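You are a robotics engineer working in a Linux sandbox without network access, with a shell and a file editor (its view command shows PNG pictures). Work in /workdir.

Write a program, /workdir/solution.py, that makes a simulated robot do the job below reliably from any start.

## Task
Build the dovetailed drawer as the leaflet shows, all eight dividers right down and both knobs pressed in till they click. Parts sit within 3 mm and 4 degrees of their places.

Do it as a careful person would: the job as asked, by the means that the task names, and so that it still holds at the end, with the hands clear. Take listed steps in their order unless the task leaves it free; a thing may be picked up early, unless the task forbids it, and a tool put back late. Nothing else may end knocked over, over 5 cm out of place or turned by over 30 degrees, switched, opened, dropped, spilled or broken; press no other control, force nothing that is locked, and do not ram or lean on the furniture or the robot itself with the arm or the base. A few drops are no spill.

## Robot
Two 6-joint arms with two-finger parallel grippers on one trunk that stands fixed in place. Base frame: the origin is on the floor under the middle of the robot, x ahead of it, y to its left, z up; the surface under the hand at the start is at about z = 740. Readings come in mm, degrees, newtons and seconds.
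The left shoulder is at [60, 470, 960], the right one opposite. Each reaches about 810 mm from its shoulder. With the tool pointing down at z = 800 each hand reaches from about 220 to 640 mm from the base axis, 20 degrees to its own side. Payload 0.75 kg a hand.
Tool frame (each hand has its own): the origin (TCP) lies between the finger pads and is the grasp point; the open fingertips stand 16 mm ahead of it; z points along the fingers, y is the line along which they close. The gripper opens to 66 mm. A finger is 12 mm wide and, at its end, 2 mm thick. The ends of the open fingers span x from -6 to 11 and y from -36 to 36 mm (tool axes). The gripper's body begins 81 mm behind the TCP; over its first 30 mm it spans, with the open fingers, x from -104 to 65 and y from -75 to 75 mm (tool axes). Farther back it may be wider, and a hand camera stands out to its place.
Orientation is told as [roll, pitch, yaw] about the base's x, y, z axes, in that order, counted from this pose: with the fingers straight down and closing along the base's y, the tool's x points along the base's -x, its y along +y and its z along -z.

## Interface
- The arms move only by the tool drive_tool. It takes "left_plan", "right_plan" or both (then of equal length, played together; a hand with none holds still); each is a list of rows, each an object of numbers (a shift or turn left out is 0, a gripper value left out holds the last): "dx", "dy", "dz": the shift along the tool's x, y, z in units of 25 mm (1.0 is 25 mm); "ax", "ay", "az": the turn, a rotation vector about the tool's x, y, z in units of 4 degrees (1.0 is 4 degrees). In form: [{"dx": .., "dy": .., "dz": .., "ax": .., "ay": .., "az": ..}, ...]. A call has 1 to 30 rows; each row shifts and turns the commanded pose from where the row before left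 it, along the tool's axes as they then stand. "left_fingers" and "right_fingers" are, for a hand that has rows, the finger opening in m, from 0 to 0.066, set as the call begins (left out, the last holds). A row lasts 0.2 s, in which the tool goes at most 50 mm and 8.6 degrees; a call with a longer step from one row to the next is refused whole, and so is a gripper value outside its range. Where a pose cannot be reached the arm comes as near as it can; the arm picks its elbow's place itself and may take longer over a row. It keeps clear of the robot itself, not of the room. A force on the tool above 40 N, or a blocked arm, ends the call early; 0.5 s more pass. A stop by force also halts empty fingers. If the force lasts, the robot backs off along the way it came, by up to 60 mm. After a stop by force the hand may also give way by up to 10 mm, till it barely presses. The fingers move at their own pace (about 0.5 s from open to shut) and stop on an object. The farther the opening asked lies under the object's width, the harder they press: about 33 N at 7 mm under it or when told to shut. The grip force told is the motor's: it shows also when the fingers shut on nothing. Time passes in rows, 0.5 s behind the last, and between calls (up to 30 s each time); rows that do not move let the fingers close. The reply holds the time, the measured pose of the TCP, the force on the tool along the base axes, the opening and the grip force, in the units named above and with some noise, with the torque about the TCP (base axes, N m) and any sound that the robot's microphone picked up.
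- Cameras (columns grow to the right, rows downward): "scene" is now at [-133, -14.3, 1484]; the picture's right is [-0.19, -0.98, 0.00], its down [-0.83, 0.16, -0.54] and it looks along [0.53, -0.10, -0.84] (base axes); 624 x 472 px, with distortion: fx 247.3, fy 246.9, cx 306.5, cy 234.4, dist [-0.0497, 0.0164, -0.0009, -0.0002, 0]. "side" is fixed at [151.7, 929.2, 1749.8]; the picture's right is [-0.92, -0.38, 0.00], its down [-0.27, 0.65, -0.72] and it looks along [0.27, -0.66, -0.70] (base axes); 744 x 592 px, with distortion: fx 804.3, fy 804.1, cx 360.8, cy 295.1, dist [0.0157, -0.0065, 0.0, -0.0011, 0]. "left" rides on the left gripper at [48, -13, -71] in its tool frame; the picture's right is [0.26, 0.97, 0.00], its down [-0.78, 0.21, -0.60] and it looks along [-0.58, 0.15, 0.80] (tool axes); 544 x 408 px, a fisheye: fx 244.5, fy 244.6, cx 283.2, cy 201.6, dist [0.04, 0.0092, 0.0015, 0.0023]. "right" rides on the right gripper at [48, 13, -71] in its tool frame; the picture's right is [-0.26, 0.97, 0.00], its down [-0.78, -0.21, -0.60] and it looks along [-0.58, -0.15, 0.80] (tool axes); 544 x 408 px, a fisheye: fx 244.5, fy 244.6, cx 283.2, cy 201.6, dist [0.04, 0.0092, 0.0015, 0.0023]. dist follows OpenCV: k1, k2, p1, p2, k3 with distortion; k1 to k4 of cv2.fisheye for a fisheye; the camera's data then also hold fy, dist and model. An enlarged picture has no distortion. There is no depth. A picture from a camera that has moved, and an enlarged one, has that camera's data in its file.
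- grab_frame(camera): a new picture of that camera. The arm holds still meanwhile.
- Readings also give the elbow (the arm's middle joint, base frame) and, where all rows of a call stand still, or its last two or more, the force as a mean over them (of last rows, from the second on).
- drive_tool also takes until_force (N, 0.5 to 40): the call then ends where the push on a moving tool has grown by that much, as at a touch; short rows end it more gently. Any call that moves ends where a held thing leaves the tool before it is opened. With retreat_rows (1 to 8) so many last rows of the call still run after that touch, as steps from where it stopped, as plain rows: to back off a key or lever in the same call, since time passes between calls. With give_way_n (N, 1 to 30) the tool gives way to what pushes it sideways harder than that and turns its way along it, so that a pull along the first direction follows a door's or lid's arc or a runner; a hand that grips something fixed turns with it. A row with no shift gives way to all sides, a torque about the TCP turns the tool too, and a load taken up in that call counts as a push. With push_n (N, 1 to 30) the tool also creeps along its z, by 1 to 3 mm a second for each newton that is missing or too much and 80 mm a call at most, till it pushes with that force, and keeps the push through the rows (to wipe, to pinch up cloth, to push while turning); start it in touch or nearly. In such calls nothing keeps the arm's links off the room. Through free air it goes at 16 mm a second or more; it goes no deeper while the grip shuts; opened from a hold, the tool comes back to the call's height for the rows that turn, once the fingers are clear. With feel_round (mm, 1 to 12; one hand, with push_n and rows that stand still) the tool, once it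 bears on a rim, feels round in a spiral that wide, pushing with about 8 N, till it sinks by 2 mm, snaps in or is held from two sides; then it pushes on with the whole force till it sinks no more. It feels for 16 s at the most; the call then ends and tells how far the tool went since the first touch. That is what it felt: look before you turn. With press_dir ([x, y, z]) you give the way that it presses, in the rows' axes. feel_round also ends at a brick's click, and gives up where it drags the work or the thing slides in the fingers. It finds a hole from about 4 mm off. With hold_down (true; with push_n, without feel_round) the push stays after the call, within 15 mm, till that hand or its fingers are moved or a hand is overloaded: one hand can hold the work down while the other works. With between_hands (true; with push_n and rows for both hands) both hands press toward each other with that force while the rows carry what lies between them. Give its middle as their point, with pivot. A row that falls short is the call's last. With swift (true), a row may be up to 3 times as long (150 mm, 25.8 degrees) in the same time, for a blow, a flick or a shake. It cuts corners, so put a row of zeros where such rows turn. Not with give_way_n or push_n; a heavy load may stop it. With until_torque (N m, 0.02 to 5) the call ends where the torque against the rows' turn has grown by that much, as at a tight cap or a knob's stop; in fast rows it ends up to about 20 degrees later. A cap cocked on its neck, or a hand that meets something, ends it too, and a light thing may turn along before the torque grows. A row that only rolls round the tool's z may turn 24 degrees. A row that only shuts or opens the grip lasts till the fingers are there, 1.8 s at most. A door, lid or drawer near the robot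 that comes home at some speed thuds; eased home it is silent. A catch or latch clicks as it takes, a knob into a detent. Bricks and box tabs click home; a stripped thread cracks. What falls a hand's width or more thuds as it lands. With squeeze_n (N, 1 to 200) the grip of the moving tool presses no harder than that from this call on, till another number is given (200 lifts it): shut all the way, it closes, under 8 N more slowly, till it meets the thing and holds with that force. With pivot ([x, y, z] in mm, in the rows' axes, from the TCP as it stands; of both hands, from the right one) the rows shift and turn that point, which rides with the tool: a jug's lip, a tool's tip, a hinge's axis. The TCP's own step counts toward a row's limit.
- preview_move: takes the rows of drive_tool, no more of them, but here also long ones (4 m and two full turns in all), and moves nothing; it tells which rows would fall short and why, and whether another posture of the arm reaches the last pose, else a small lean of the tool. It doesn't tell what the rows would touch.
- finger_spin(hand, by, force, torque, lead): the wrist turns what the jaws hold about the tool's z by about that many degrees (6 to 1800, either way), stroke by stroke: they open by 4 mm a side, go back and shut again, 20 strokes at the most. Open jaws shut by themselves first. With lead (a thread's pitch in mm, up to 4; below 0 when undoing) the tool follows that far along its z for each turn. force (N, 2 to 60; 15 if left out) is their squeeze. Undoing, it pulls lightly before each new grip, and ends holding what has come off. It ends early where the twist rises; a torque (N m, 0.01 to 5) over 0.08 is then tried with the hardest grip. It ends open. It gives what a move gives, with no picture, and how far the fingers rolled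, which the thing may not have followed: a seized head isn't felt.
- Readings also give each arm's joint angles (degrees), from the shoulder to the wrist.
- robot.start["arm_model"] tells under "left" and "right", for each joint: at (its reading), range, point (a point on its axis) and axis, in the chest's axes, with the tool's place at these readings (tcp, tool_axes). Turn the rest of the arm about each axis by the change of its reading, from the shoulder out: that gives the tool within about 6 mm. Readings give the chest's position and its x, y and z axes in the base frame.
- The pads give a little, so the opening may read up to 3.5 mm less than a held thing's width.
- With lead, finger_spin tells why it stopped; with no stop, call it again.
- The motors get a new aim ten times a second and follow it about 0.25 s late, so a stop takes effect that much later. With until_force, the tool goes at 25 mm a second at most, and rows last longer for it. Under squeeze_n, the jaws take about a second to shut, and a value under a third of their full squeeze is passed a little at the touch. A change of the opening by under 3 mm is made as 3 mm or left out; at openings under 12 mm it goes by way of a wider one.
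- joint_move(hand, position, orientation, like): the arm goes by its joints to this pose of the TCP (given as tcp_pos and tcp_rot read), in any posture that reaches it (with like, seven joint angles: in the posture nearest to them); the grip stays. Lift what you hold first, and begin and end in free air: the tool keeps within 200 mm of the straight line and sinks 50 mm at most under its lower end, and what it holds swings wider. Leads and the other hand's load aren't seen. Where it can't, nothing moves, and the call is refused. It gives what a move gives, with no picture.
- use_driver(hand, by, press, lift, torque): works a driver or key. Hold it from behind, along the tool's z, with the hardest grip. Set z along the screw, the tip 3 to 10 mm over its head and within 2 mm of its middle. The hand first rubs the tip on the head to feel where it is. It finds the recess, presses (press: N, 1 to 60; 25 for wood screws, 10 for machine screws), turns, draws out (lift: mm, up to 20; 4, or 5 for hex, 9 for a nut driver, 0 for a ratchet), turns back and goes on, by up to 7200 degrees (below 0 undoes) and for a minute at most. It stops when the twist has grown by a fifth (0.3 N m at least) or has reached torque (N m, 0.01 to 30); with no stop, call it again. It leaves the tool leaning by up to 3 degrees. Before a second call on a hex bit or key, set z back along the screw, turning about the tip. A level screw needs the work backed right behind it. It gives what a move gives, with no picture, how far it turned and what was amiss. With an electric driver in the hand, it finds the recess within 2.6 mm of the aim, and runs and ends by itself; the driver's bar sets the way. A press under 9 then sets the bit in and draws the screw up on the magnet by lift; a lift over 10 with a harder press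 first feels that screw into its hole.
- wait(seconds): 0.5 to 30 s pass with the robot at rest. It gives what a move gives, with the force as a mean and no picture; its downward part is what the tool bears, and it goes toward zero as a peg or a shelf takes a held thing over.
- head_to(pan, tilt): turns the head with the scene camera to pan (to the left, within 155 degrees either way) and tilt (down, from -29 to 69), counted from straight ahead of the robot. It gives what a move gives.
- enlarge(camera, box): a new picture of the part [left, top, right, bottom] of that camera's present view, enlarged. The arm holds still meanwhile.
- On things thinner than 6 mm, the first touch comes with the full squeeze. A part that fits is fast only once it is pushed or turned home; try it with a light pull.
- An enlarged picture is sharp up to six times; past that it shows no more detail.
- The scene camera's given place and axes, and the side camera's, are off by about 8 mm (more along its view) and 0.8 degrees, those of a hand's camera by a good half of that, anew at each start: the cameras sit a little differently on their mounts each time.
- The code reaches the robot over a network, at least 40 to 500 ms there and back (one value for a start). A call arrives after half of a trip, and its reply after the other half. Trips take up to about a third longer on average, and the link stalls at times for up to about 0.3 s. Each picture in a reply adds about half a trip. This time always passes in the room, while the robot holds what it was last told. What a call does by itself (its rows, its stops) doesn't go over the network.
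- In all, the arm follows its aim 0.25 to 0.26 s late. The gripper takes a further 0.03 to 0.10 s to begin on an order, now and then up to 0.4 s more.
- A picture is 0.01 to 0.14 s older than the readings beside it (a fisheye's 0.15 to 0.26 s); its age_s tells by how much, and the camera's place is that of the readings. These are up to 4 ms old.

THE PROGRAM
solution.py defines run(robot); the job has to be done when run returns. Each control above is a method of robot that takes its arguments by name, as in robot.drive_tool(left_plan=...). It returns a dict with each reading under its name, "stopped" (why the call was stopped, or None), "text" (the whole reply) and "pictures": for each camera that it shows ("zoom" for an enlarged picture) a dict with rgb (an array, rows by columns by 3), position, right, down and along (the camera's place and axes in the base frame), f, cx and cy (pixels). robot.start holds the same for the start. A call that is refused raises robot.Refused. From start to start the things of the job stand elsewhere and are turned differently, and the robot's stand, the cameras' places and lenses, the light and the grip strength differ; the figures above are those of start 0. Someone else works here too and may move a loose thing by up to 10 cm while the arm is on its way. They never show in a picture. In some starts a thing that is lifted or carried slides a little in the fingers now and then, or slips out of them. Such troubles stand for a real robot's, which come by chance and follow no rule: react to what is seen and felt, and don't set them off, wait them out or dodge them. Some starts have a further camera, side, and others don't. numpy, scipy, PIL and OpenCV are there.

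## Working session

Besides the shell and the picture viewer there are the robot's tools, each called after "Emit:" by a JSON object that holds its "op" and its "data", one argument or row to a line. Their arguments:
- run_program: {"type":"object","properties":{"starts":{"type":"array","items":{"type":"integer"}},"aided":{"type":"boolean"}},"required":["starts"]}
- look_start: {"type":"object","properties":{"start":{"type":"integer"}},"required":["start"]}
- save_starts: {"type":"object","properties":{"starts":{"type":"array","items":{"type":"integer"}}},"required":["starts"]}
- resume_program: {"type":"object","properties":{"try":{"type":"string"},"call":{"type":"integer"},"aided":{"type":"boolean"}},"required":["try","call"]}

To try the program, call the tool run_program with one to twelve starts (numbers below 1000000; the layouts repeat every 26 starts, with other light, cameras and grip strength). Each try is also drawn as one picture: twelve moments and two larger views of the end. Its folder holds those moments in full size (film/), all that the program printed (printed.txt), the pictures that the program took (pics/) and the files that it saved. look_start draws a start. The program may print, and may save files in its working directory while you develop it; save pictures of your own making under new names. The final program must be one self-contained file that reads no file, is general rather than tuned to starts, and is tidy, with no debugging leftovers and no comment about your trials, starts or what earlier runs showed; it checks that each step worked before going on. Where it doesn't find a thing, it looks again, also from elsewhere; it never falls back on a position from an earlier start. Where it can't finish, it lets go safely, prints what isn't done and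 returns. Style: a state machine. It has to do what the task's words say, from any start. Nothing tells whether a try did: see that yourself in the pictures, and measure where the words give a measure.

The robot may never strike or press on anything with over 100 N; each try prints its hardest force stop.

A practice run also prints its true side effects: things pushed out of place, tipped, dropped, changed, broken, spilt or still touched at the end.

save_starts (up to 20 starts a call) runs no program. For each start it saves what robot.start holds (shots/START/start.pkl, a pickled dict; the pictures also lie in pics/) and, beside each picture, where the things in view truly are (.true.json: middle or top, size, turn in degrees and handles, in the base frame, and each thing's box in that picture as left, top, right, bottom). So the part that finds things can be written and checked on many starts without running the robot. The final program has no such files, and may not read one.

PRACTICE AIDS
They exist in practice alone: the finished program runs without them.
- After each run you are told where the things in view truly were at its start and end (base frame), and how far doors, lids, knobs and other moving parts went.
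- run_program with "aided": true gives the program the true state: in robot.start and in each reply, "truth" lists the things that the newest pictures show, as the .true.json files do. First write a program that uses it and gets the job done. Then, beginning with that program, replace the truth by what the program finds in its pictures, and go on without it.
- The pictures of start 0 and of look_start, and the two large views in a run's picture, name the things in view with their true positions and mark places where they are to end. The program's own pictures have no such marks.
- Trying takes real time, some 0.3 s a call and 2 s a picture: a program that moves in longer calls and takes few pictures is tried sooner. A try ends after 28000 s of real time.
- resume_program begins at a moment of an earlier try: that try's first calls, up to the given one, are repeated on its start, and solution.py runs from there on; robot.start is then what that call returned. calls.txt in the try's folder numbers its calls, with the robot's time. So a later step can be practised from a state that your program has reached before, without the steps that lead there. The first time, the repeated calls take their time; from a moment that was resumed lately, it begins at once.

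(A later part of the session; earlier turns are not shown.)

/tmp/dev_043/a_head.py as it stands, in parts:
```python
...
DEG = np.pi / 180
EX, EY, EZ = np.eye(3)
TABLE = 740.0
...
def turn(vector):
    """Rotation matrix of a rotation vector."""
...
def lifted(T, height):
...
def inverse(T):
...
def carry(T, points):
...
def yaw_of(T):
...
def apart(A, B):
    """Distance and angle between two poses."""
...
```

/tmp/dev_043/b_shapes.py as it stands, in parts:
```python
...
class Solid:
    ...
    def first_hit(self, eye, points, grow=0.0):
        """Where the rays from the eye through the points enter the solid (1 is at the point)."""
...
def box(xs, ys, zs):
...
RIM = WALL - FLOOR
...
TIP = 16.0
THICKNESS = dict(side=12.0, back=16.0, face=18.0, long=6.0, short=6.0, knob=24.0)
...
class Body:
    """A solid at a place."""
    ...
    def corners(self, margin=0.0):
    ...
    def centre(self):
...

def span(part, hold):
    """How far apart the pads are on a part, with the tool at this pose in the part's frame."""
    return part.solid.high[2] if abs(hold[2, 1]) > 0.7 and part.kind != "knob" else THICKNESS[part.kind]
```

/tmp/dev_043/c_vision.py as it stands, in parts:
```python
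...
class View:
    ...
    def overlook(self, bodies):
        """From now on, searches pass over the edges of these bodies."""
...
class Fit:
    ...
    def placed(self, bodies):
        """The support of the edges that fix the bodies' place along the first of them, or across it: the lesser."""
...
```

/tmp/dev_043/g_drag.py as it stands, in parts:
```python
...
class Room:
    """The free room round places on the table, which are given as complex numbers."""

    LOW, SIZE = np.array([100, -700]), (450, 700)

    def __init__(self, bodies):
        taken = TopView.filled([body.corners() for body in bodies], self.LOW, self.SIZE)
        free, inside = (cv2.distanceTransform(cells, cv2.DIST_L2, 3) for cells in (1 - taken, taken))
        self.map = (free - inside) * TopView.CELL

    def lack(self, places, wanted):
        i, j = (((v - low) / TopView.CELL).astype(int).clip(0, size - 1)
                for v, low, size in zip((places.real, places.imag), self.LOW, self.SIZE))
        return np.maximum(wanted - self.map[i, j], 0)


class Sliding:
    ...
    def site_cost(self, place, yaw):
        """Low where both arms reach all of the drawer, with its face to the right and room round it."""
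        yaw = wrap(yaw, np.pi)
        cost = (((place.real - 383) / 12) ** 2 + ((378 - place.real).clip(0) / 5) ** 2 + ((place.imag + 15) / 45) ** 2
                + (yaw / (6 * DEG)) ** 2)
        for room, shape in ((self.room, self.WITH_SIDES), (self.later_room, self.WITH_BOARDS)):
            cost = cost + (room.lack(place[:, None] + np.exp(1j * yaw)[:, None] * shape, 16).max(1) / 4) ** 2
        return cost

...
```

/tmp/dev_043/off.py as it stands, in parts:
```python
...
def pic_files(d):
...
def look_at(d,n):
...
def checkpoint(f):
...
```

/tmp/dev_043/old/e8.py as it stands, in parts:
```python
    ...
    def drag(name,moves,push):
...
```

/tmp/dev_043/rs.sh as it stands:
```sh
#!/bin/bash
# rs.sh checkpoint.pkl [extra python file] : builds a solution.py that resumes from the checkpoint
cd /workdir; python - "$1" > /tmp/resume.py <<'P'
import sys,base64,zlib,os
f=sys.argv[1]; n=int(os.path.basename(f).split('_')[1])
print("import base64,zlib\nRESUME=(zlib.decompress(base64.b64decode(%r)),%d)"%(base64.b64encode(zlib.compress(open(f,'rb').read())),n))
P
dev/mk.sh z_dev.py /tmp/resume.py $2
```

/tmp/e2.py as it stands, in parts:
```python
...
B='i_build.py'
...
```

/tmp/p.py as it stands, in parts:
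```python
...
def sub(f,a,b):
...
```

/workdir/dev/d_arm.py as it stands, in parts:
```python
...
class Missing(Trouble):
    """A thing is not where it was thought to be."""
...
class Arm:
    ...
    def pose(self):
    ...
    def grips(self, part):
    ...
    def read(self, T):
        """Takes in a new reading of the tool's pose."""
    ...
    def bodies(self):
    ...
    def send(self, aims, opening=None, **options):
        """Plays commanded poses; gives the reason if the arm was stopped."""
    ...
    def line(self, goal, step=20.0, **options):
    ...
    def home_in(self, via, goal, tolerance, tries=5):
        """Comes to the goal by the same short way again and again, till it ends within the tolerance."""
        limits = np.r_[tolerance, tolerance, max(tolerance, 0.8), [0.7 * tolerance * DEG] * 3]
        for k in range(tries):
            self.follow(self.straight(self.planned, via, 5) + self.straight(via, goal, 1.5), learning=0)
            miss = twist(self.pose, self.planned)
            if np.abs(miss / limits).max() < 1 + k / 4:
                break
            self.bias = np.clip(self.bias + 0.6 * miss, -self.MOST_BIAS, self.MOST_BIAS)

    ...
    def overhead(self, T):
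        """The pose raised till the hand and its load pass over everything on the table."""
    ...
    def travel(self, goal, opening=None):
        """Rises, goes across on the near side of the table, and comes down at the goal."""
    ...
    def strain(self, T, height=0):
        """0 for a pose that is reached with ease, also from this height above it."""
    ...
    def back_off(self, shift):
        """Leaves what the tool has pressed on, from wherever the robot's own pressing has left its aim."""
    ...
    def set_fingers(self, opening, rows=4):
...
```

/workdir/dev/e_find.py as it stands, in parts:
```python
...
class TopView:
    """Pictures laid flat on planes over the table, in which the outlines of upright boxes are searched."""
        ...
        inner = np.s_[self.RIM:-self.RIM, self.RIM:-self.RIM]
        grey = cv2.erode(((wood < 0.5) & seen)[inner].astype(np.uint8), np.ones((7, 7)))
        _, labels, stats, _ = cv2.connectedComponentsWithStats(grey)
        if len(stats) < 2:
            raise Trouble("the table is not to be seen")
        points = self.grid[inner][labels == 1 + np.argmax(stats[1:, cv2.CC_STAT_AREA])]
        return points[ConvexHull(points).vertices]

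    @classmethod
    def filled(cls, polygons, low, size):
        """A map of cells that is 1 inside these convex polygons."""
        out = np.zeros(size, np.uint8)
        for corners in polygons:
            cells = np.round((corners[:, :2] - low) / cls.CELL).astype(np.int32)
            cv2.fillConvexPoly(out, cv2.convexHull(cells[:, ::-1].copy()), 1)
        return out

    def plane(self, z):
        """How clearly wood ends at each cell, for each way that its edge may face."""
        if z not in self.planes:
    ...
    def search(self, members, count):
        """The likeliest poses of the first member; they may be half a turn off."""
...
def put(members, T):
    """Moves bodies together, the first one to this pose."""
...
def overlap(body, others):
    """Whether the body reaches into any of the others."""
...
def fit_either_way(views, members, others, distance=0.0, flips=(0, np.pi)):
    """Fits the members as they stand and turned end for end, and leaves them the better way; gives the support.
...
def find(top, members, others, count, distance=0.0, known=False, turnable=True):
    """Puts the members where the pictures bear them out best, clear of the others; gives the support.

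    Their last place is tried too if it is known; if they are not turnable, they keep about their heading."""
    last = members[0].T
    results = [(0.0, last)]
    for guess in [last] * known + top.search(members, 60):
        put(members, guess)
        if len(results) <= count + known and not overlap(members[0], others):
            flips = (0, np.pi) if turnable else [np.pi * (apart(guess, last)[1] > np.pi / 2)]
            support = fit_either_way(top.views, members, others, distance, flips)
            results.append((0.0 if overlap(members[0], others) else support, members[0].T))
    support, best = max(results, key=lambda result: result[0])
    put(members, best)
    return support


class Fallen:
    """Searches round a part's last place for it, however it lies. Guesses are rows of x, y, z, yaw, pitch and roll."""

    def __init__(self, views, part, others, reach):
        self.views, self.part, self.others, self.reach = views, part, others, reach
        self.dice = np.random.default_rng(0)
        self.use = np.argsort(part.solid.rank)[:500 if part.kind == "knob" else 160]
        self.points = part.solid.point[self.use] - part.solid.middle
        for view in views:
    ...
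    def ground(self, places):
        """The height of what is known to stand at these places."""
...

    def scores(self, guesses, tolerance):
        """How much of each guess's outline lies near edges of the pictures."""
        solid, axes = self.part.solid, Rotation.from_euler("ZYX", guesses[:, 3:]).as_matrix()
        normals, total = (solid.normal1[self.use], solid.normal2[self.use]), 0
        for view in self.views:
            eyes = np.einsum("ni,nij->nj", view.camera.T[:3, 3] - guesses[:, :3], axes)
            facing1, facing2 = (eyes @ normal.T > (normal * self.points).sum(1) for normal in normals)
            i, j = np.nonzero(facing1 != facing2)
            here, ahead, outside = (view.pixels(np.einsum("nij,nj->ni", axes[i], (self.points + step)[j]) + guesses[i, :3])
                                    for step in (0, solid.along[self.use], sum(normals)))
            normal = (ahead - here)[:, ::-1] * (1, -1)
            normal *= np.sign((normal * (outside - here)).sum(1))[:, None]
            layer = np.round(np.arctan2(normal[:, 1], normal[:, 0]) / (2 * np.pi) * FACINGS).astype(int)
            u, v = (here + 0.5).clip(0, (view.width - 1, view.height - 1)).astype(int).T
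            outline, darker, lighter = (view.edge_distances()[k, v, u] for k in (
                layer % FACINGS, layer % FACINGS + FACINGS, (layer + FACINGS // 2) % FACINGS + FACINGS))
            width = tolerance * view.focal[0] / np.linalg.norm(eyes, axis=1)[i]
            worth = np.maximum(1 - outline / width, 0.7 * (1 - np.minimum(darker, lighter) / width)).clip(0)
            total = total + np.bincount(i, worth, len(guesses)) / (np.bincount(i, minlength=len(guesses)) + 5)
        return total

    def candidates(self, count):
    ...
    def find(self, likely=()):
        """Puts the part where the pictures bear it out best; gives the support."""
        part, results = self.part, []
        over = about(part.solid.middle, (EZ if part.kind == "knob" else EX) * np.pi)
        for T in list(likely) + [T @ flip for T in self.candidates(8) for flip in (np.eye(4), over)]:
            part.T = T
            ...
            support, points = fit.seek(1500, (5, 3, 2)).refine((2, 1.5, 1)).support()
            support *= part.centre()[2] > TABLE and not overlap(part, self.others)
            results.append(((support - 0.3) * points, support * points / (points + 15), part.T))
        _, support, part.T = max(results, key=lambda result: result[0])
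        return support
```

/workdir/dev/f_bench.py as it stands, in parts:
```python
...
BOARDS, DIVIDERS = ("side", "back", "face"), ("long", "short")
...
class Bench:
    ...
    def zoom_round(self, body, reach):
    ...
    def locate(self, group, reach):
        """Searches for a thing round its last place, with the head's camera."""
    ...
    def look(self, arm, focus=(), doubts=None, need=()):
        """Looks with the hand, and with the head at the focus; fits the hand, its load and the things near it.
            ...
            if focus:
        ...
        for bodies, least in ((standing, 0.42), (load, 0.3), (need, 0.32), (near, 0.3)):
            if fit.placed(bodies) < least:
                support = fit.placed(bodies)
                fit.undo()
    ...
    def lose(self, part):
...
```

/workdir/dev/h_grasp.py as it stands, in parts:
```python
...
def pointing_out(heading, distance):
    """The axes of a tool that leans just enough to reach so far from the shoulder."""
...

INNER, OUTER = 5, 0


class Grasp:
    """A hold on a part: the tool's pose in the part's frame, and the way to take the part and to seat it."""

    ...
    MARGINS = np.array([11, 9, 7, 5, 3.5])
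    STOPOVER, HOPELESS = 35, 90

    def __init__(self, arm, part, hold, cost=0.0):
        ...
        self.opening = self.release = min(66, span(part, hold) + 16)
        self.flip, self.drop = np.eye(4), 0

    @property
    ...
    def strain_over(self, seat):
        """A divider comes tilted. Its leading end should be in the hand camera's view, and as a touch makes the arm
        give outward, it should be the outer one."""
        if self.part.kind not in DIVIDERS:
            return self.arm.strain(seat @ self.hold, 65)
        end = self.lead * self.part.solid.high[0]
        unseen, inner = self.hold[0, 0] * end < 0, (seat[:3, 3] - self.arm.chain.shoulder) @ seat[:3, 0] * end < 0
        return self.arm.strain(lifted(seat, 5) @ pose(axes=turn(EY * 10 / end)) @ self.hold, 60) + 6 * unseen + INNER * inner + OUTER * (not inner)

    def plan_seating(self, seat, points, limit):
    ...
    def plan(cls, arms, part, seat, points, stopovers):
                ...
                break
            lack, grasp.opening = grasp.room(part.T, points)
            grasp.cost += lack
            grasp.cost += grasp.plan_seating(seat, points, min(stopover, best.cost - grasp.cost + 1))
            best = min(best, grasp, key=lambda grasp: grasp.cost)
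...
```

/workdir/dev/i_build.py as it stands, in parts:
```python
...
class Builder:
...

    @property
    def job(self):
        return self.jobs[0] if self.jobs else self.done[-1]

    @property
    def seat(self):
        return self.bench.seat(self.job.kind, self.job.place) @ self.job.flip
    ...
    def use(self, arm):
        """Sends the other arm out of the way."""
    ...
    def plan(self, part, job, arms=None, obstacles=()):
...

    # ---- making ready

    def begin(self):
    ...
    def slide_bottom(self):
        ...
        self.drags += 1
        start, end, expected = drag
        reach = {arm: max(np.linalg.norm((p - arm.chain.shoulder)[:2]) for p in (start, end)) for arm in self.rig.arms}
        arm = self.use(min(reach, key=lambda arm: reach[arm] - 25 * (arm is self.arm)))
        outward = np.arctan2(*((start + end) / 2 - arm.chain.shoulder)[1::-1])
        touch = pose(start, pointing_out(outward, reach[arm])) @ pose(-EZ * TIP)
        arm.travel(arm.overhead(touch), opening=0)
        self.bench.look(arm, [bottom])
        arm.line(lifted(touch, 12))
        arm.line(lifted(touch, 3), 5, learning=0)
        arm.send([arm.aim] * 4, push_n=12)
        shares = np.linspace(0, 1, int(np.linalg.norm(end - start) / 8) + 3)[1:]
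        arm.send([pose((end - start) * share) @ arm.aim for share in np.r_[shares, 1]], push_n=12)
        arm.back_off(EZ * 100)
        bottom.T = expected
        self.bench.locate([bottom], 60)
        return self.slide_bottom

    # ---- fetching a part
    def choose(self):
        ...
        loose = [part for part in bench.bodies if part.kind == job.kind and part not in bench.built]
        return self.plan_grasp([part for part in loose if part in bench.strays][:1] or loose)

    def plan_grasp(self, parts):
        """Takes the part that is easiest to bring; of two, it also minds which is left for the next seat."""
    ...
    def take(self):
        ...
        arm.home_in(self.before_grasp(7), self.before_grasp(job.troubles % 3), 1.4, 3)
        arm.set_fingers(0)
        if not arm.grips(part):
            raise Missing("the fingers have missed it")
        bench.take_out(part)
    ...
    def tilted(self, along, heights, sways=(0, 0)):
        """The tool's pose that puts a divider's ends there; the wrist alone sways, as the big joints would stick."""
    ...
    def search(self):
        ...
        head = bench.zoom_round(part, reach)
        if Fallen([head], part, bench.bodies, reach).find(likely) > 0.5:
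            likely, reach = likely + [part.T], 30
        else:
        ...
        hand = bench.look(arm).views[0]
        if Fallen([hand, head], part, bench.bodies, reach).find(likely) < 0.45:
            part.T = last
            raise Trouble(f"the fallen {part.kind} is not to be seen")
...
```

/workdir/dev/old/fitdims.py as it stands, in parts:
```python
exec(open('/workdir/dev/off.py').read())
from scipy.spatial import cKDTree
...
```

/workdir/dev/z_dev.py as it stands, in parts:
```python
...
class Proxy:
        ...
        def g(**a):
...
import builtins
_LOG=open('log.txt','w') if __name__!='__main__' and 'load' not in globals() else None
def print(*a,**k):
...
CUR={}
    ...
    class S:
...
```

View /workdir/pics/m.png

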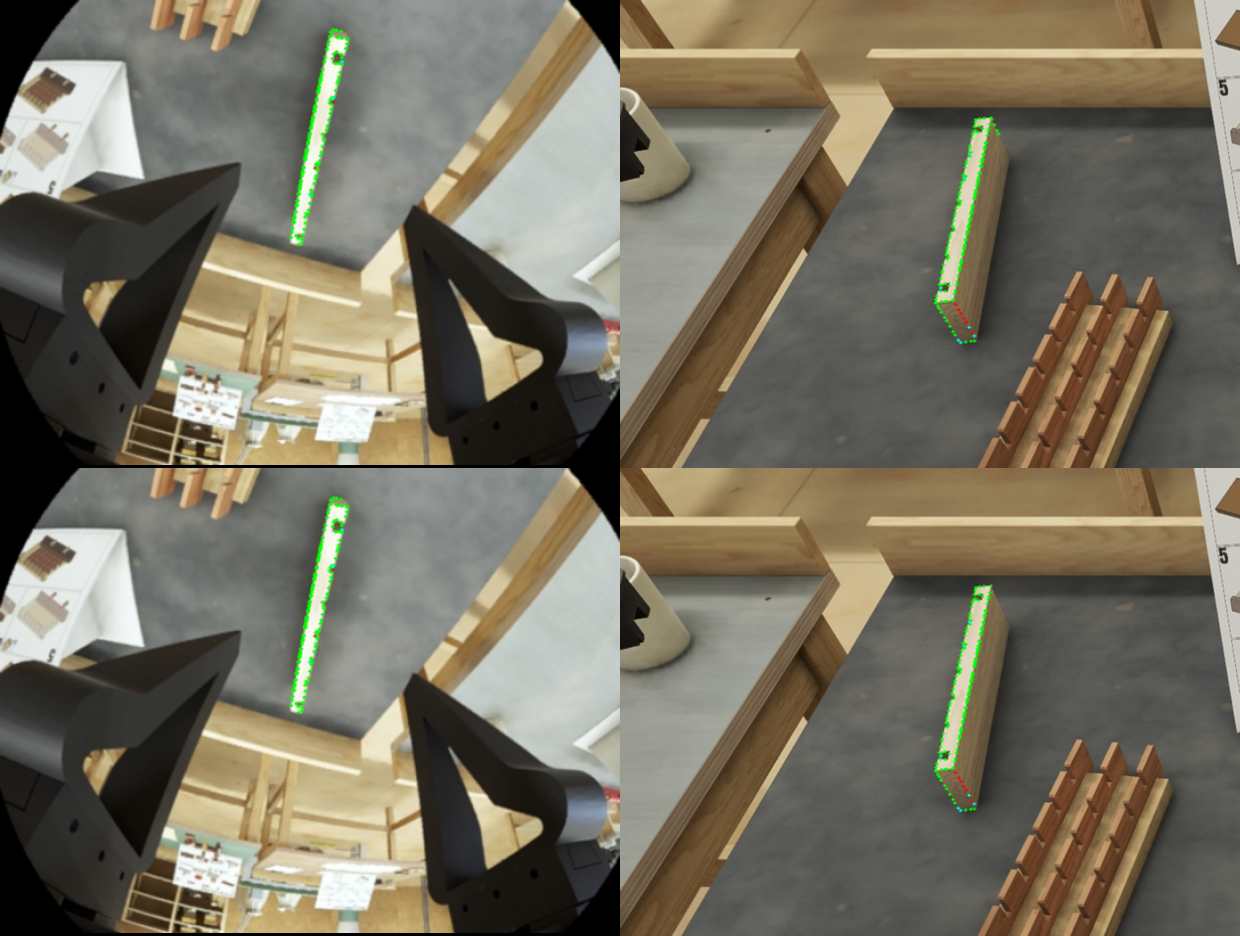

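```bash
cd /workdir; cp -r dev /tmp/dev_044; cat > /tmp/e.py <<'E'
exec(open('/tmp/p.py').read())
s=open('/workdir/dev/e_find.py').read()
i=s.index('class Fallen:'); j=s.index('    def scores(self, guesses, tolerance):')
s=s[:i]+'''class Ground:
    """The height of the table, and of what is known to stand on it."""

    LOW, SIZE = np.array([100, -700]), (450, 700)

    def __init__(self, bodies, table_rim):
        places = np.indices(self.SIZE).reshape(2, -1).T * TopView.CELL + self.LOW
        floor, eye, share = np.c_[places, np.full(len(places), TABLE)], 1e6 * EZ, np.ones(len(places))
        for body in bodies:
            under = TopView.filled([body.corners(2)], self.LOW, self.SIZE).ravel() > 0
            hits = body.solid.first_hit(carry(inverse(body.T), eye), carry(inverse(body.T), floor[under]))
            share[under] = np.minimum(share[under], hits)
        self.height = (eye[2] + share * (TABLE - eye[2])).reshape(self.SIZE)
        on_table = cv2.dilate(TopView.filled([table_rim], self.LOW, self.SIZE), np.ones((15, 15)))
        self.bearing = cv2.dilate(self.height * on_table, np.ones((7, 7)))

    def cells(self, points):
        cells = ((points[..., :2] - self.LOW) / TopView.CELL).round().astype(int).clip(0, np.array(self.SIZE) - 1)
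        return cells[..., 0], cells[..., 1]


class Fallen:
    """Searches round a part's last place for it, however it lies. Guesses are rows of x, y, z, yaw, pitch and roll."""

    def __init__(self, views, part, others, reach, table_rim):
        self.views, self.part, self.others, self.reach = views, part, others, reach
        self.dice, self.ground = np.random.default_rng(0), Ground(others, table_rim)
        self.use = np.argsort(part.solid.rank)[:500 if part.kind == "knob" else 160]
        self.points = part.solid.point[self.use] - part.solid.middle
        for view in views:
            view.overlook(others)

    def guesses(self, count):
        """Poses that touch the ground: most of them level, on a face, and heading about as the part last did."""
        dice, knob, quarter = self.dice, self.part.kind == "knob", np.pi / 2
        yaw = yaw_of(self.part.T) + dice.uniform(-1, 1, count) * (np.pi if knob else dice.choice((0.2, 0.7, quarter), count))
        pitch = dice.normal(size=count) * dice.choice((0, 0, 0.15), count) - quarter * knob * (dice.random(count) < 0.2)
        roll = quarter * (dice.integers(4, size=count) + dice.random(count) * (dice.random(count) < 0.4))
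        place = self.part.centre()[:2] + dice.normal(size=(count, 2)) * dice.uniform(0.1, 0.6, (count, 1)) * self.reach
        points = self.points[:80] @ Rotation.from_euler("ZYX", np.c_[yaw, pitch, roll]).as_matrix().transpose(0, 2, 1)
        height = (self.ground.height[self.ground.cells(points[..., :2] + place[:, None])] - points[..., 2]).max(1)
        return np.c_[place, height, yaw, pitch, roll]

    def resting(self, centres, axes):
        """1 for poses in which both halves of the part bear on something, and toward 0 for those that float or sink."""
        points = self.points[:160] @ axes.transpose(0, 2, 1) + centres[:, None]
        gaps = points[..., 2] - self.ground.bearing[self.ground.cells(points)]
        floating = np.max([gaps[:, way * self.points[:160, 0] > -16].min(1) for way in (-1, 1)], axis=0)
        return np.exp(-((np.maximum(floating, TABLE - points[..., 2].min(1)) - 4).clip(0) / 12) ** 2)

'''+s[j:]
open('/workdir/dev/e_find.py','w').write(s)
sub('e_find.py','''np.bincount(i, minlength=len(guesses)) + 5)
        return total
''','''np.bincount(i, minlength=len(guesses)) + 5)
        return total * self.resting(guesses[:, :3], axes)
''')
sub('e_find.py','''            support *= part.centre()[2] > TABLE and not overlap(part, self.others)
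''','''            support *= self.resting(part.centre()[None], part.T[None, :3, :3])[0] * (not overlap(part, self.others))
''')
sub('e_find.py','''        _, support, part.T = max(results, key=lambda result: result[0])
        return support
''','''        _, support, part.T = max(results, key=lambda result: result[0])
        return support / clarity(part)
''')
sub('b_shapes.py','''def span(part, hold):''','''def clarity(body):
    """How well the edges of a body show, as against those of a board: a knob's are round and faint."""
    return 0.7 if body.kind == "knob" else 1.0


def span(part, hold):''')
sub('g_drag.py','''    LOW, SIZE = np.array([100, -700]), (450, 700)

    def __init__(self, bodies):
        taken = TopView.filled([body.corners() for body in bodies], self.LOW, self.SIZE)''','''    def __init__(self, bodies):
        taken = TopView.filled([body.corners() for body in bodies], Ground.LOW, Ground.SIZE)''')
sub('g_drag.py','''        i, j = (((v - low) / TopView.CELL).astype(int).clip(0, size - 1)
                for v, low, size in zip((places.real, places.imag), self.LOW, self.SIZE))
        return np.maximum(wanted - self.map[i, j], 0)''','''        return np.maximum(wanted - self.map[Ground.cells(np.stack([places.real, places.imag], -1))], 0)''')
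sub('e_find.py','''    def cells(self, points):
        cells = ((points[..., :2] - self.LOW) / TopView.CELL).round().astype(int).clip(0, np.array(self.SIZE) - 1)
''','''    @classmethod
    def cells(cls, points):
        cells = ((points[..., :2] - cls.LOW) / TopView.CELL).round().astype(int).clip(0, np.array(cls.SIZE) - 1)
''')
sub('f_bench.py','''            if fit.placed(bodies) < least:
''','''            if bodies and fit.placed(bodies) < least * clarity(bodies[0]):
''')
E
python /tmp/e.py; cat > /tmp/s1.py <<'E'
exec(open('/workdir/dev/off.py').read())
def rpy(T): return Rotation.from_matrix(T[:3,:3]).as_euler('ZYX',degrees=True).round(0)
def redo(f):
    d=os.path.dirname(f); st=checkpoint(f); B=st.__self__; bench=B.bench; part=bench.lost[0]; job=B.job
    n0=int(os.path.basename(f).split('_')[1]); P=pic_files(d); n1=min(k for k in P if k>n0); B.rig.robot.n=n1-1
    reach=60+30*job.troubles; last=part.T; likely=[part.T]+[job.origin]*(job.origin is not None and part is job.part)
    head=bench.zoom_round(part,reach); t=time.time(); s=Fallen([head],part,bench.bodies,reach,bench.table_rim).find(likely)
    o='%s %d %s  %.2f %s %s %.0fs'%(d[-11:],n0,part.kind,s,part.centre().round().astype(int),rpy(part.T).astype(int),time.time()-t)
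    if s>.5: likely,reach=likely+[part.T],30
    else: part.T=last
    n2=min(k for k in P if k>n1)-1
    b2,arm,a,k=look_at(d,n2); hand=b2.look(arm).views[0]; t=time.time()
    s=Fallen([hand,head],part,b2.bodies,reach,bench.table_rim).find(likely)
    print(o,'| %.2f %s %s %.0fs'%(s,part.centre().round().astype(int),rpy(part.T).astype(int),time.time()-t),flush=True)
if __name__=='__main__':
    for f in sum((sorted(glob.glob(g)) for g in sys.argv[1:]),[]):
        try: redo(f)
        except Exception as e: print(f,repr(e)[:100])
E
(python /tmp/s1.py 'runs/044_start8*/ck_*_search.pkl' 'runs/044_start97/ck_*_search.pkl' > /tmp/a.txt &
python /tmp/s1.py $(for s in 90 94 99 102; do ls runs/044_start$s/ck_*_search.pkl | head -3; done) > /tmp/b.txt; wait); cat /tmp/a.txt /tmp/b.txt
```

```text
044_start80 91 side  0.79 [ 482  159  768] [-173    0    0] 10s | 0.77 [ 482  159  769] [-173    0    0] 12s
044_start80 448 short  0.63 [ 481 -268  781] [-169   -2   28] 8s | 0.59 [ 489 -268  766] [-168    0   10] 10s
044_start84 102 side  0.42 [323 -24 779] [ -51    4 -143] 8s | 0.80 [331 -26 777] [-53  -1   0] 17s
044_start84 161 back  0.00 [ 708  526  769] [  10    1 -149] 8s | 0.22 [ 667  512  788] [  12    4 -176] 18s
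044_start84 175 back  0.00 [ 696  527  773] [  11    2 -153] 9s | 0.27 [ 815  547  815] [  90    0  149] 18s
044_start84 191 back  0.09 [ 617  692  748] [  0   1 -91] 7s | 0.00 [ 692  526  768] [ 6 -7  4] 19s
044_start84 205 back  0.08 [ 614  689  751] [ -1   1 -94] 10s | 0.18 [ 534  706  745] [  0   1 -93] 17s
044_start84 219 back  0.32 [ 458  663  769] [ 179    1 -149] 11s | 0.00 [ 696  530  764] [ 8 -3  5] 22s
044_start88 596 short  0.72 [ 441 -324  766] [-6  0 -7] 7s | 0.68 [ 440 -324  767] [-6  0 -7] 7s
044_start88 659 short  0.72 [ 437 -342  761] [ -8   0 -90] 9s | 0.74 [ 437 -342  761] [ -8   0 -90] 8s
044_start97 583 short  0.67 [ 384 -182  778] [ 3  0  0] 9s | 0.70 [ 384 -182  777] [ 3  0  0] 5s
044_start90 207 face  0.48 [ 504 -416  761] [-163   -2    0] 11s | 0.76 [ 501 -411  768] [-162    0    0] 15s
044_start90 267 knob  0.69 [ 727 -289  763] [ -6  -2 -91] 7s | 0.70 [ 729 -290  761] [ -8  -1 -90] 11s
044_start90 336 knob  0.63 [ 732 -262  760] [-8  0  0] 8s | 0.72 [ 731 -262  761] [ -9   0 -53] 13s
044_start94 271 knob  0.71 [ 717 -273  760] [ 1  0 -1] 9s | 0.61 [ 716 -273  760] [ 1  0 -1] 14s
044_start94 280 knob  0.70 [ 717 -273  760] [ 0  0  0] 9s | 0.68 [ 716 -273  760] [  2  -1 -66] 13s
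044_start94 289 knob  0.71 [ 717 -273  759] [ 1  0  0] 9s | 0.62 [ 717 -273  759] [ 0  0 -1] 10s
044_start99 438 long  0.75 [ 606  258  740] [-175    0  -90] 11s | 0.77 [ 603  256  743] [-175    0  -90] 10s
044_start99 666 short  0.69 [ 514 -215  763] [ -1   0 -90] 8s | 0.69 [ 516 -216  761] [ -1   0 -91] 12s
044_start99 687 short  0.60 [ 491 -210  789] [ -1   2 -88] 6s | 0.69 [ 515 -219  761] [ -1   0 -89] 13s
44_start102 271 knob  0.73 [646 -47 761] [-2  0  0] 8s | 0.76 [647 -47 760] [  0  -2 162] 10s
44_start102 457 long  0.71 [ 531  357  743] [-21   0  89] 8s | 0.74 [ 531  357  743] [-21   0  89] 12s
44_start102 477 long  0.61 [ 523  348  747] [-24   1  89] 6s | 0.71 [ 527  350  743] [-24   0  89] 12s
```

```bash
cd /workdir; cat > /tmp/s2.py <<'E'
exec(open('/workdir/dev/off.py').read())
for f in ('runs/044_start84/ck_0157_survey.pkl','runs/044_start84/ck_0161_search.pkl'):
    b=checkpoint(f).__self__.bench
    print([(g[0].kind,g[0].T[:2,3].round().tolist()) for g in b.groups])
E
python /tmp/s2.py
```

```text
[('short_holder', [485.0, -235.0]), ('long_holder', [481.0, 385.0]), ('bottom', [383.0, 22.0]), ('face', [634.0, -387.0]), ('tray', [731.0, -233.0])]
[('short_holder', [485.0, -235.0]), ('long_holder', [481.0, 385.0]), ('bottom', [383.0, 22.0]), ('face', [690.0, 543.0]), ('tray', [731.0, -233.0])]
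```

```bash
cd /workdir; cat > /tmp/e.py <<'E'
exec(open('/tmp/p.py').read())
sub('e_find.py','''    Their last place is tried too if it is known; if they are not turnable, they keep about their heading."""
    last = members[0].T
    results = [(0.0, last)]
    for guess in [last] * known + top.search(members, 60):
        put(members, guess)
        if len(results) <= count + known and not overlap(members[0], others):
            flips = (0, np.pi) if turnable else [np.pi * (apart(guess, last)[1] > np.pi / 2)]
            support = fit_either_way(top.views, members, others, distance, flips)
            results.append((0.0 if overlap(members[0], others) else support, members[0].T))
''','''    If their last place is known, they are looked for near it; if they are not turnable, they keep about their heading."""
    last, reach = members[0].T, 170 if known else np.inf
    results = [(0.0, last)]
    for guess in [last] * known + top.search(members, 60):
        put(members, guess)
        if len(results) <= count + known and apart(guess, last)[0] < reach and not overlap(members[0], others):
            flips = (0, np.pi) if turnable else [np.pi * (apart(guess, last)[1] > np.pi / 2)]
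            support = fit_either_way(top.views, members, others, distance, flips)
            results.append((0.0 if overlap(members[0], others) else support, members[0].T))
            if guess is last and support > 0.55:
                reach = 75
''')
# blocked descent
sub('d_arm.py','''            if np.abs(miss / limits).max() < 1 + k / 4:
                break
''','''            if np.abs(miss / limits).max() < 1 + k / 4 or miss[2] < -7:
                break
''')
sub('h_grasp.py','''        self.flip, self.drop = np.eye(4), 0
''','''        self.flip, self.drop, self.lack = np.eye(4), 0, 0
''')
sub('h_grasp.py','''    STOPOVER, HOPELESS = 35, 90
''','''    CRAMPED, STOPOVER, HOPELESS = 12, 35, 90
''')
sub('h_grasp.py','''    @property
    def lead(self):''','''    @property
    def cramped(self):
        return self.arm is None or self.lack > self.CRAMPED

    @property
    def lead(self):''')
sub('h_grasp.py','''            lack, grasp.opening = grasp.room(part.T, points)
            grasp.cost += lack
''','''            grasp.lack, grasp.opening = grasp.room(part.T, points)
            grasp.cost += grasp.lack
''')
sub('i_build.py','''        start, end, expected = drag
        reach = {arm: max(np.linalg.norm((p - arm.chain.shoulder)[:2]) for p in (start, end)) for arm in self.rig.arms}
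        arm = self.use(min(reach, key=lambda arm: reach[arm] - 25 * (arm is self.arm)))
        outward = np.arctan2(*((start + end) / 2 - arm.chain.shoulder)[1::-1])
        touch = pose(start, pointing_out(outward, reach[arm])) @ pose(-EZ * TIP)
        arm.travel(arm.overhead(touch), opening=0)
        self.bench.look(arm, [bottom])
        arm.line(lifted(touch, 12))
        arm.line(lifted(touch, 3), 5, learning=0)
        arm.send([arm.aim] * 4, push_n=12)
        shares = np.linspace(0, 1, int(np.linalg.norm(end - start) / 8) + 3)[1:]
        arm.send([pose((end - start) * share) @ arm.aim for share in np.r_[shares, 1]], push_n=12)
        arm.back_off(EZ * 100)
        bottom.T = expected
        self.bench.locate([bottom], 60)
        return self.slide_bottom
''','''        start, end, expected = drag
        self.drag(bottom, start, end, 12)
        bottom.T = expected
        self.bench.locate([bottom], 60)
        return self.slide_bottom
''')
sub('i_build.py','''    # ---- making ready
''','''    def drag(self, part, start, end, force):
        """The shut fingers press on a part at one point, and draw it to another."""
        reach = {arm: max(np.linalg.norm((p - arm.chain.shoulder)[:2]) for p in (start, end)) for arm in self.rig.arms}
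        arm = self.use(min(reach, key=lambda arm: reach[arm] - 25 * (arm is self.arm)))
        outward = np.arctan2(*((start + end) / 2 - arm.chain.shoulder)[1::-1])
        touch = inverse(part.T) @ pose(start, pointing_out(outward, reach[arm])) @ pose(-EZ * TIP)
        arm.travel(arm.overhead(part.T @ touch), opening=0)
        self.bench.look(arm, [part])
        arm.line(lifted(part.T @ touch, 12))
        arm.line(lifted(part.T @ touch, 3), 5, learning=0)
        arm.send([arm.aim] * 4, push_n=force)
        shares = np.linspace(0, 1, int(np.linalg.norm(end - start) / 8) + 3)[1:]
        arm.send([pose((end - start) * share) @ arm.aim for share in np.r_[shares, 1]], push_n=force)
        arm.back_off(EZ * 100)

    # ---- making ready
''')
sub('i_build.py','''        return self.plan_grasp([part for part in loose if part in bench.strays][:1] or loose)
''','''        strays = [part for part in loose if part in bench.strays]
        for part in strays:
            if not self.plan(part, job).cramped:
                return self.plan_grasp([part])
        if len(strays) == len(loose) and job.kind != "knob" and abs(strays[0].T[2, 1]) > 0.9:
            job.part = strays[0]
            return self.draw_clear
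        return self.plan_grasp([part for part in loose if part not in strays] or strays)

    def draw_clear(self):
        """A part lies too close to something for the fingers to get round it: it is drawn to where there is room."""
        part, bench = self.job.part, self.bench
        others = [body for body in bench.bodies if body is not part]
        room = Room([body for body in others if body.corners()[:, 2].max() > part.centre()[2]])
        rim = carry(part.T, box(np.linspace(-1, 1, 25) * part.solid.high[0], [0], (0, part.solid.high[2]))) @ (1, 1j, 0)
        shifts = np.outer((20, 35, 50, 70), np.exp(1j * np.arange(16) * np.pi / 8)).ravel()
        ways = rim + shifts[:, None, None] * np.linspace(0, 1, 6)[:, None]
        costs = (room.lack(ways[:, -1], 25).mean(1) + (room.lack(ways, 2) - room.lack(rim, 2)).max((1, 2))
                 + (240 - ways.real.min((1, 2))).clip(0) + abs(shifts) / 30)
        shift = shifts[costs.argmin()]
        start, shift = part.centre() + EZ * THICKNESS[part.kind] / 2, np.array([shift.real, shift.imag, 0])
        self.job.troubles += 1
        self.drag(part, start, start + shift, 8)
        part.T = pose(shift) @ part.T
        bench.lose(part)
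        return self.search if self.job.troubles <= self.MOST_TROUBLES else self.give_up
''')
sub('i_build.py','''        arm.set_fingers(0)
        if not arm.grips(part):
''','''        if (arm.pose - arm.planned)[2, 3] > 7:
            raise Missing("the fingers don't come down round it")
        arm.set_fingers(0)
        if not arm.grips(part):
''')
sub('i_build.py','''        if Fallen([head], part, bench.bodies, reach).find(likely) > 0.5:
''','''        if Fallen([head], part, bench.bodies, reach, bench.table_rim).find(likely) > 0.5:
''')
sub('i_build.py','''        if Fallen([hand, head], part, bench.bodies, reach).find(likely) < 0.45:
''','''        if Fallen([hand, head], part, bench.bodies, reach, bench.table_rim).find(likely) < 0.48:
''')
E
python /tmp/e.py; cat > /tmp/s3.py <<'E'
# false-fit level for knobs: search where none is
exec(open('/workdir/dev/off.py').read())
def rpy(T): return Rotation.from_matrix(T[:3,:3]).as_euler('ZYX',degrees=True).round(0)
for f in sys.argv[1:]:
    d=os.path.dirname(f); st=checkpoint(f); B=st.__self__; bench=B.bench; part=bench.lost[0]; job=B.job
    n0=int(os.path.basename(f).split('_')[1]); P=pic_files(d); n1=min(k for k in P if k>n0); B.rig.robot.n=n1-1
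    last=part.T; head=bench.zoom_round(part,90); n2=min(k for k in P if k>n1)-1
    b2,arm,a,k=look_at(d,n2); hand=b2.look(arm).views[0]
    s=Fallen([hand,head],part,b2.bodies,90,bench.table_rim).find([last]); 
    real=Body(part.kind,part.T); print(f[-30:],part.kind,'true %.2f'%s,end=' ')
    for kind in ('knob','short'):
        p=Body(kind,last)
        for views in ([head],[hand,head]):
            p.T=last; s=Fallen(views,p,b2.bodies+[real],90,bench.table_rim).find([]); print('|',kind,len(views),'%.2f'%s,p.centre().round().astype(int),end=' ')
    print(flush=True)
E
(python /tmp/s3.py runs/044_start90/ck_0267_search.pkl runs/044_start94/ck_0271_search.pkl >/tmp/a.txt & python /tmp/s3.py runs/044_start102/ck_0271_search.pkl runs/044_start88/ck_0596_search.pkl > /tmp/b.txt; wait); cat /tmp/a.txt /tmp/b.txt
```

```text
044_start90/ck_0267_search.pkl knob true 0.72 | knob 1 0.43 [ 695 -256  785] | knob 2 0.32 [ 689 -275  778] | short 1 0.61 [ 806 -218  763] | short 2 0.42 [ 802 -217  764] 
044_start94/ck_0271_search.pkl knob true 0.63 | knob 1 0.41 [ 780 -129  755] | knob 2 0.31 [ 775 -104  761] | short 1 0.63 [ 820 -218  758] | short 2 0.41 [ 813 -217  762] 
44_start102/ck_0271_search.pkl knob true 0.75 | knob 1 0.40 [755  -2 759] | knob 2 0.36 [ 762   50  751] | short 1 0.52 [755 -85 762] | short 2 0.58 [702  -9 760] 
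044_start88/ck_0596_search.pkl short true 0.68 | knob 1 0.29 [ 366 -377  769] | knob 2 0.25 [ 371 -378  769] | short 1 0.32 [ 404 -341  800] | short 2 0.25 [ 411 -348  784] 
```

```bash
cd /workdir; cat > /tmp/e.py <<'E'
exec(open('/tmp/p.py').read())
sub('i_build.py','''        costs = (room.lack(ways[:, -1], 25).mean(1) + (room.lack(ways, 2) - room.lack(rim, 2)).max((1, 2))
                 + (240 - ways.real.min((1, 2))).clip(0) + abs(shifts) / 30)
''','''        reach = np.min([abs(rim.mean() + shifts - complex(*arm.chain.shoulder[:2])) for arm in self.rig.arms], axis=0)
        costs = (room.lack(ways[:, -1], 25).mean(1) + (room.lack(ways, 2) - room.lack(rim, 2)).max((1, 2))
                 + (240 - ways.real.min((1, 2))).clip(0) + (reach - 560).clip(0) / 15 + abs(shifts) / 30)
''')
E
python /tmp/e.py; cat > /tmp/dv.py <<'E'
exec(open('/workdir/dev/off.py').read())
import re,collections
rows=[]
for f in sorted(sum((glob.glob(f'runs/{r}_start*/log.txt') for r in sys.argv[1:]),[])):
    d=os.path.dirname(f); L=open(f).read().split('\n')
    for i,l in enumerate(L):
        m=re.match(r'\[(\d+)\] start_divider',l)
        if not m: continue
        B=checkpoint(f'{d}/ck_{int(m.group(1)):04d}_start_divider.pkl').__self__; g=B.job.grasp; S=B.seat
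        inner=(S[:3,3]-B.arm.chain.shoulder)@S[:3,0]*g.lead<0; unseen=g.hold[0,0]*g.lead<0
        res='?'; lev=0
        for k in range(i+1,len(L)):
            if re.match(r'\[\d+\] release',L[k]): res='ok'; break
            if re.match(r'(long|short) divider \d: ',L[k]): res=L[k].split(': ')[1][:14]; break
        rows.append((B.job.kind,bool(inner),bool(unseen),res,d[5:],B.job.name[-1],B.arm.hand[0],round(float(np.arcsin(g.hold[0,2])/DEG)),round(B.arm.strain(S@g.hold),1),i))
C=collections.Counter(r[:4] for r in rows)
for k in sorted(C): print(k,C[k])
for r in rows:
    if r[3]!='ok': print(*r)
E
python /tmp/dv.py 043 044
```

```text
('long', False, False, 'ok') 22
('long', False, False, 'one end stands') 1
('long', True, False, 'ok') 15
('long', True, False, 'one end stands') 4
('long', True, True, 'it sticks on t') 1
('long', True, True, 'ok') 4
('long', True, True, 'one end stands') 3
('short', False, False, 'it is not down') 3
('short', False, False, 'ok') 29
('short', False, False, 'one end stands') 4
('short', True, False, 'it sticks on t') 2
('short', True, False, 'its end does n') 5
('short', True, False, 'ok') 29
('short', True, False, 'the short is n') 1
long True True one end stands 043_start54 1 l -25 0.2 288
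long True True it sticks on t 043_start54 1 l -20 0.5 322
long True True one end stands 043_start55 1 l -20 0.1 301
long True True one end stands 043_start56 1 l -20 0.3 304
short True False the short is n 043_start56 1 r 19 0.2 507
short False False one end stands 043_start56 3 r -11 0.1 633
short False False one end stands 043_start56 5 r -6 0.0 760
short False False one end stands 043_start56 5 r -6 0.0 795
long False False one end stands 043_start58 2 l -21 0.0 379
short False False it is not down 043_start61 1 r -35 0.1 414
short False False it is not down 043_start61 1 r -36 0.1 446
short False False one end stands 043_start61 4 r -10 0.0 616
short False False it is not down 043_start67 1 r 33 0.6 407
short True False it sticks on t 043_start71 1 r 55 12.5 505
short True False it sticks on t 043_start71 1 r 55 20.4 542
short True False its end does n 043_start71 1 r 54 40.7 581
short True False its end does n 043_start71 1 r 54 37.1 602
short True False its end does n 043_start71 1 r 55 24.2 639
long True False one end stands 044_start102 2 l 0 0.0 358
long True False one end stands 044_start88 1 l -15 1.2 289
long True False one end stands 044_start97 1 l 1 0.0 284
short True False its end does n 044_start97 2 r 14 101.7 517
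short True False its end does n 044_start97 2 r 15 83.1 536
long True False one end stands 044_start99 1 l 0 0.0 283
```

```bash
cd /workdir; cat > /tmp/e.py <<'E'
exec(open('/tmp/p.py').read())
sub('h_grasp.py','''INNER, OUTER = 5, 0


''','')
sub('h_grasp.py','''        """A divider comes tilted. Its leading end should be in the hand camera's view, and as a touch makes the arm
        give outward, it should be the outer one."""
        if self.part.kind not in DIVIDERS:
            return self.arm.strain(seat @ self.hold, 65)
''','''        """A divider comes tilted. Its leading end should be in the hand camera's view; as a touch makes the arm
        give outward, a long divider should also lead with its outer end."""
        strain = self.arm.strain(seat @ self.hold, 65)
        if self.part.kind not in DIVIDERS or strain > self.HOPELESS:
            return strain
''')
sub('h_grasp.py','''        return self.arm.strain(lifted(seat, 5) @ pose(axes=turn(EY * 10 / end)) @ self.hold, 60) + 6 * unseen + INNER * inner + OUTER * (not inner)
''','''        tilted = lifted(seat, RIM - 10) @ pose(axes=turn(EY * 10 / end)) @ self.hold
        return max(strain, self.arm.strain(tilted, 30)) + 6 * unseen + 6 * inner * (self.part.kind == "long")
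''')
sub('g_drag.py','((place.imag + 15) / 45) ** 2','(place.imag / 45) ** 2')
E
python /tmp/e.py; cat > /tmp/x.py <<'E'
STOP=lambda b,s: b.rig.robot.n>2000 or sum(j.troubles for j in b.done+b.jobs)>22 or max(j.troubles for j in b.done+b.jobs)>6 or len(b.done)>CUR.setdefault('d',len(b.done))+1
E
dev/rs.sh runs/044_start102/ck_0457_search.pkl /tmp/x.py; cat /tmp/plan.py
```

```text
2548 ../solution.py
exec(open('/workdir/dev/off.py').read())
class Fake:
    def __init__(s,n): s.start=start(n)
def world(n):
    B=Builder(Fake(n)); b=B.bench; tb=truth_bodies(n)
    for g in b.groups:
        t=next(x for x in tb if x.kind==g[0].kind); tb.remove(t); put(g,t.T)
    return B,b
def slide(b):
    k=0
    while k<12:
        s=Sliding(b); d=s.plan()
        if d is None: break
        b.bottom.T=d[2]; k+=1
    b.bottom.T=flat(*b.bottom.T[:3,3],wrap(yaw_of(b.bottom.T),np.pi)); return k,s.cost
class Go(Exception): pass
def travel(*a,**k): raise Go()
def tag(B,g):
    if g.part.kind not in DIVIDERS: return ''
    end=leading_end(g.arm,B.seat@g.flip)*g.part.solid.high[0]
    return 'F'*int(abs(end-carry(g.hold,EZ*TIP)[0])>65)+'u'*int(g.hold[0,0]*end<0)
if __name__=='__main__':
  for n in eval(sys.argv[1]):
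    t=time.time(); B,b=world(n); k,c=slide(b); out='%2d drags %d cost %4.1f site %3.0f %4.0f %3.0f |'%(n,k,c,*b.bottom.T[:2,3],yaw_of(b.bottom.T)/DEG)
    Arm.withdraw=lambda s:None; Arm.travel=travel
    def sd(place):
        p=B.arm.held; B.arm.held=None; p.T=place; b.add_stray(p)
    B.set_down=sd
    while B.jobs:
        B.choose(); j=B.job; g=j.grasp; B.arm=g.arm; p=j.part; out+=' %2.0f'%g.cost+'d'*(g.drop>0)+tag(B,g)
        b.take_out(p); g.arm.held=p; g.arm.grip=inverse(g.hold)
        try:
            B.bring()(); out+='(stop %.0f %.0f %.0f)'%(*p.T[:2,3],yaw_of(p.T)/DEG); continue
        except Go: pass
        p.T=B.seat; g.arm.held=None; B.join(); B.done.append(B.jobs.pop(0))
        if len(B.done)<3: put(b.built,pose(-EX*6)@b.bottom.T)
    print(out,'%.0fs'%(time.time()-t),flush=True)
```

Emit:
{"op": "resume_program", "data": {
  "try": "044_start102",
  "call": 457
}}

```text
start 102: the program ran to its end; ended at 1368 s after 122 calls; force stops 0; side effects: none; picture: runs/045_start102/film.png
truly, at the start (base frame, mm): oak drawer bottom middle [520.0, 141.0, 745.0], turned 42.0 degrees; dovetailed side middle [512.0, 313.0, 768.0], turned -88.0 degrees; dovetailed side middle [413.0, -53.0, 768.0], turned 81.0 degrees; ash back board middle [531.0, 576.0, 768.0], turned 178.0 degrees; walnut face board middle [645.0, -313.0, 768.0], turned 170.0 degrees; long divider middle [571.0, 455.0, 767.0], turned -20.0 degrees; long divider middle [558.0, 422.0, 767.0], turned -20.0 degrees; long divider middle [546.0, 390.0, 767.0], turned -20.0 degrees; short divider middle [414.0, -127.0, 767.0], turned -3.0 degrees; short divider middle [413.0, -162.0, 767.0], turned -3.0 degrees; short divider middle [411.0, -197.0, 767.0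], turned -3.0 degrees; short divider middle [410.0, -232.0, 767.0], turned -3.0 degrees; short divider middle [408.0, -267.0, 767.0], turned -3.0 degrees; turned knob middle [642.0, -48.0, 760.0], turned -94.0 degrees; turned knob middle [638.0, -108.0, 760.0], turned -94.0 degrees; narrow grooved holder middle [558.0, 422.0, 749.0], turned -110.0 degrees
truly, at the end (base frame, mm): oak drawer bottom middle [375.0, 72.0, 745.0], turned 5.0 degrees; dovetailed side middle [495.0, 81.0, 768.0], turned -175.0 degrees; dovetailed side middle [254.0, 62.0, 768.0], turned 5.0 degrees; ash back board middle [368.0, 155.0, 768.0], turned -175.0 degrees; walnut face board middle [381.0, -13.0, 768.0], turned 5.0 degrees; long divider middle [377.0, 32.0, 770.0], turned 4.0 degrees; long divider middle [374.0, 71.0, 770.0], turned 4.0 degrees; long divider middle [371.0, 110.0, 770.0], turned 4.0 degrees; short divider middle [414.0, -127.0, 767.0], turned -3.0 degrees; short divider middle [413.0, -162.0, 767.0], turned -3.0 degrees; short divider middle [411.0, -197.0, 767.0], turned -3.0 degrees; short divider middle [409.0, -232.0, 767.0], turned -3.0 degrees; short divider middle [453.0, 77.0, 770.0], turned 95.0 degrees; turned knob middle [324.0, -34.0, 768.0], turned 5.0 degrees; turned knob middle [441.0, -25.0, 768.0], turned 5.0 degrees; knob cradle middle [639.0, -78.0, 746.0], turned -96.0 degrees
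END real 324 left 4 [('knob 2', 1), ('long divider 2', 1), ('long divider 3', 2)]
```

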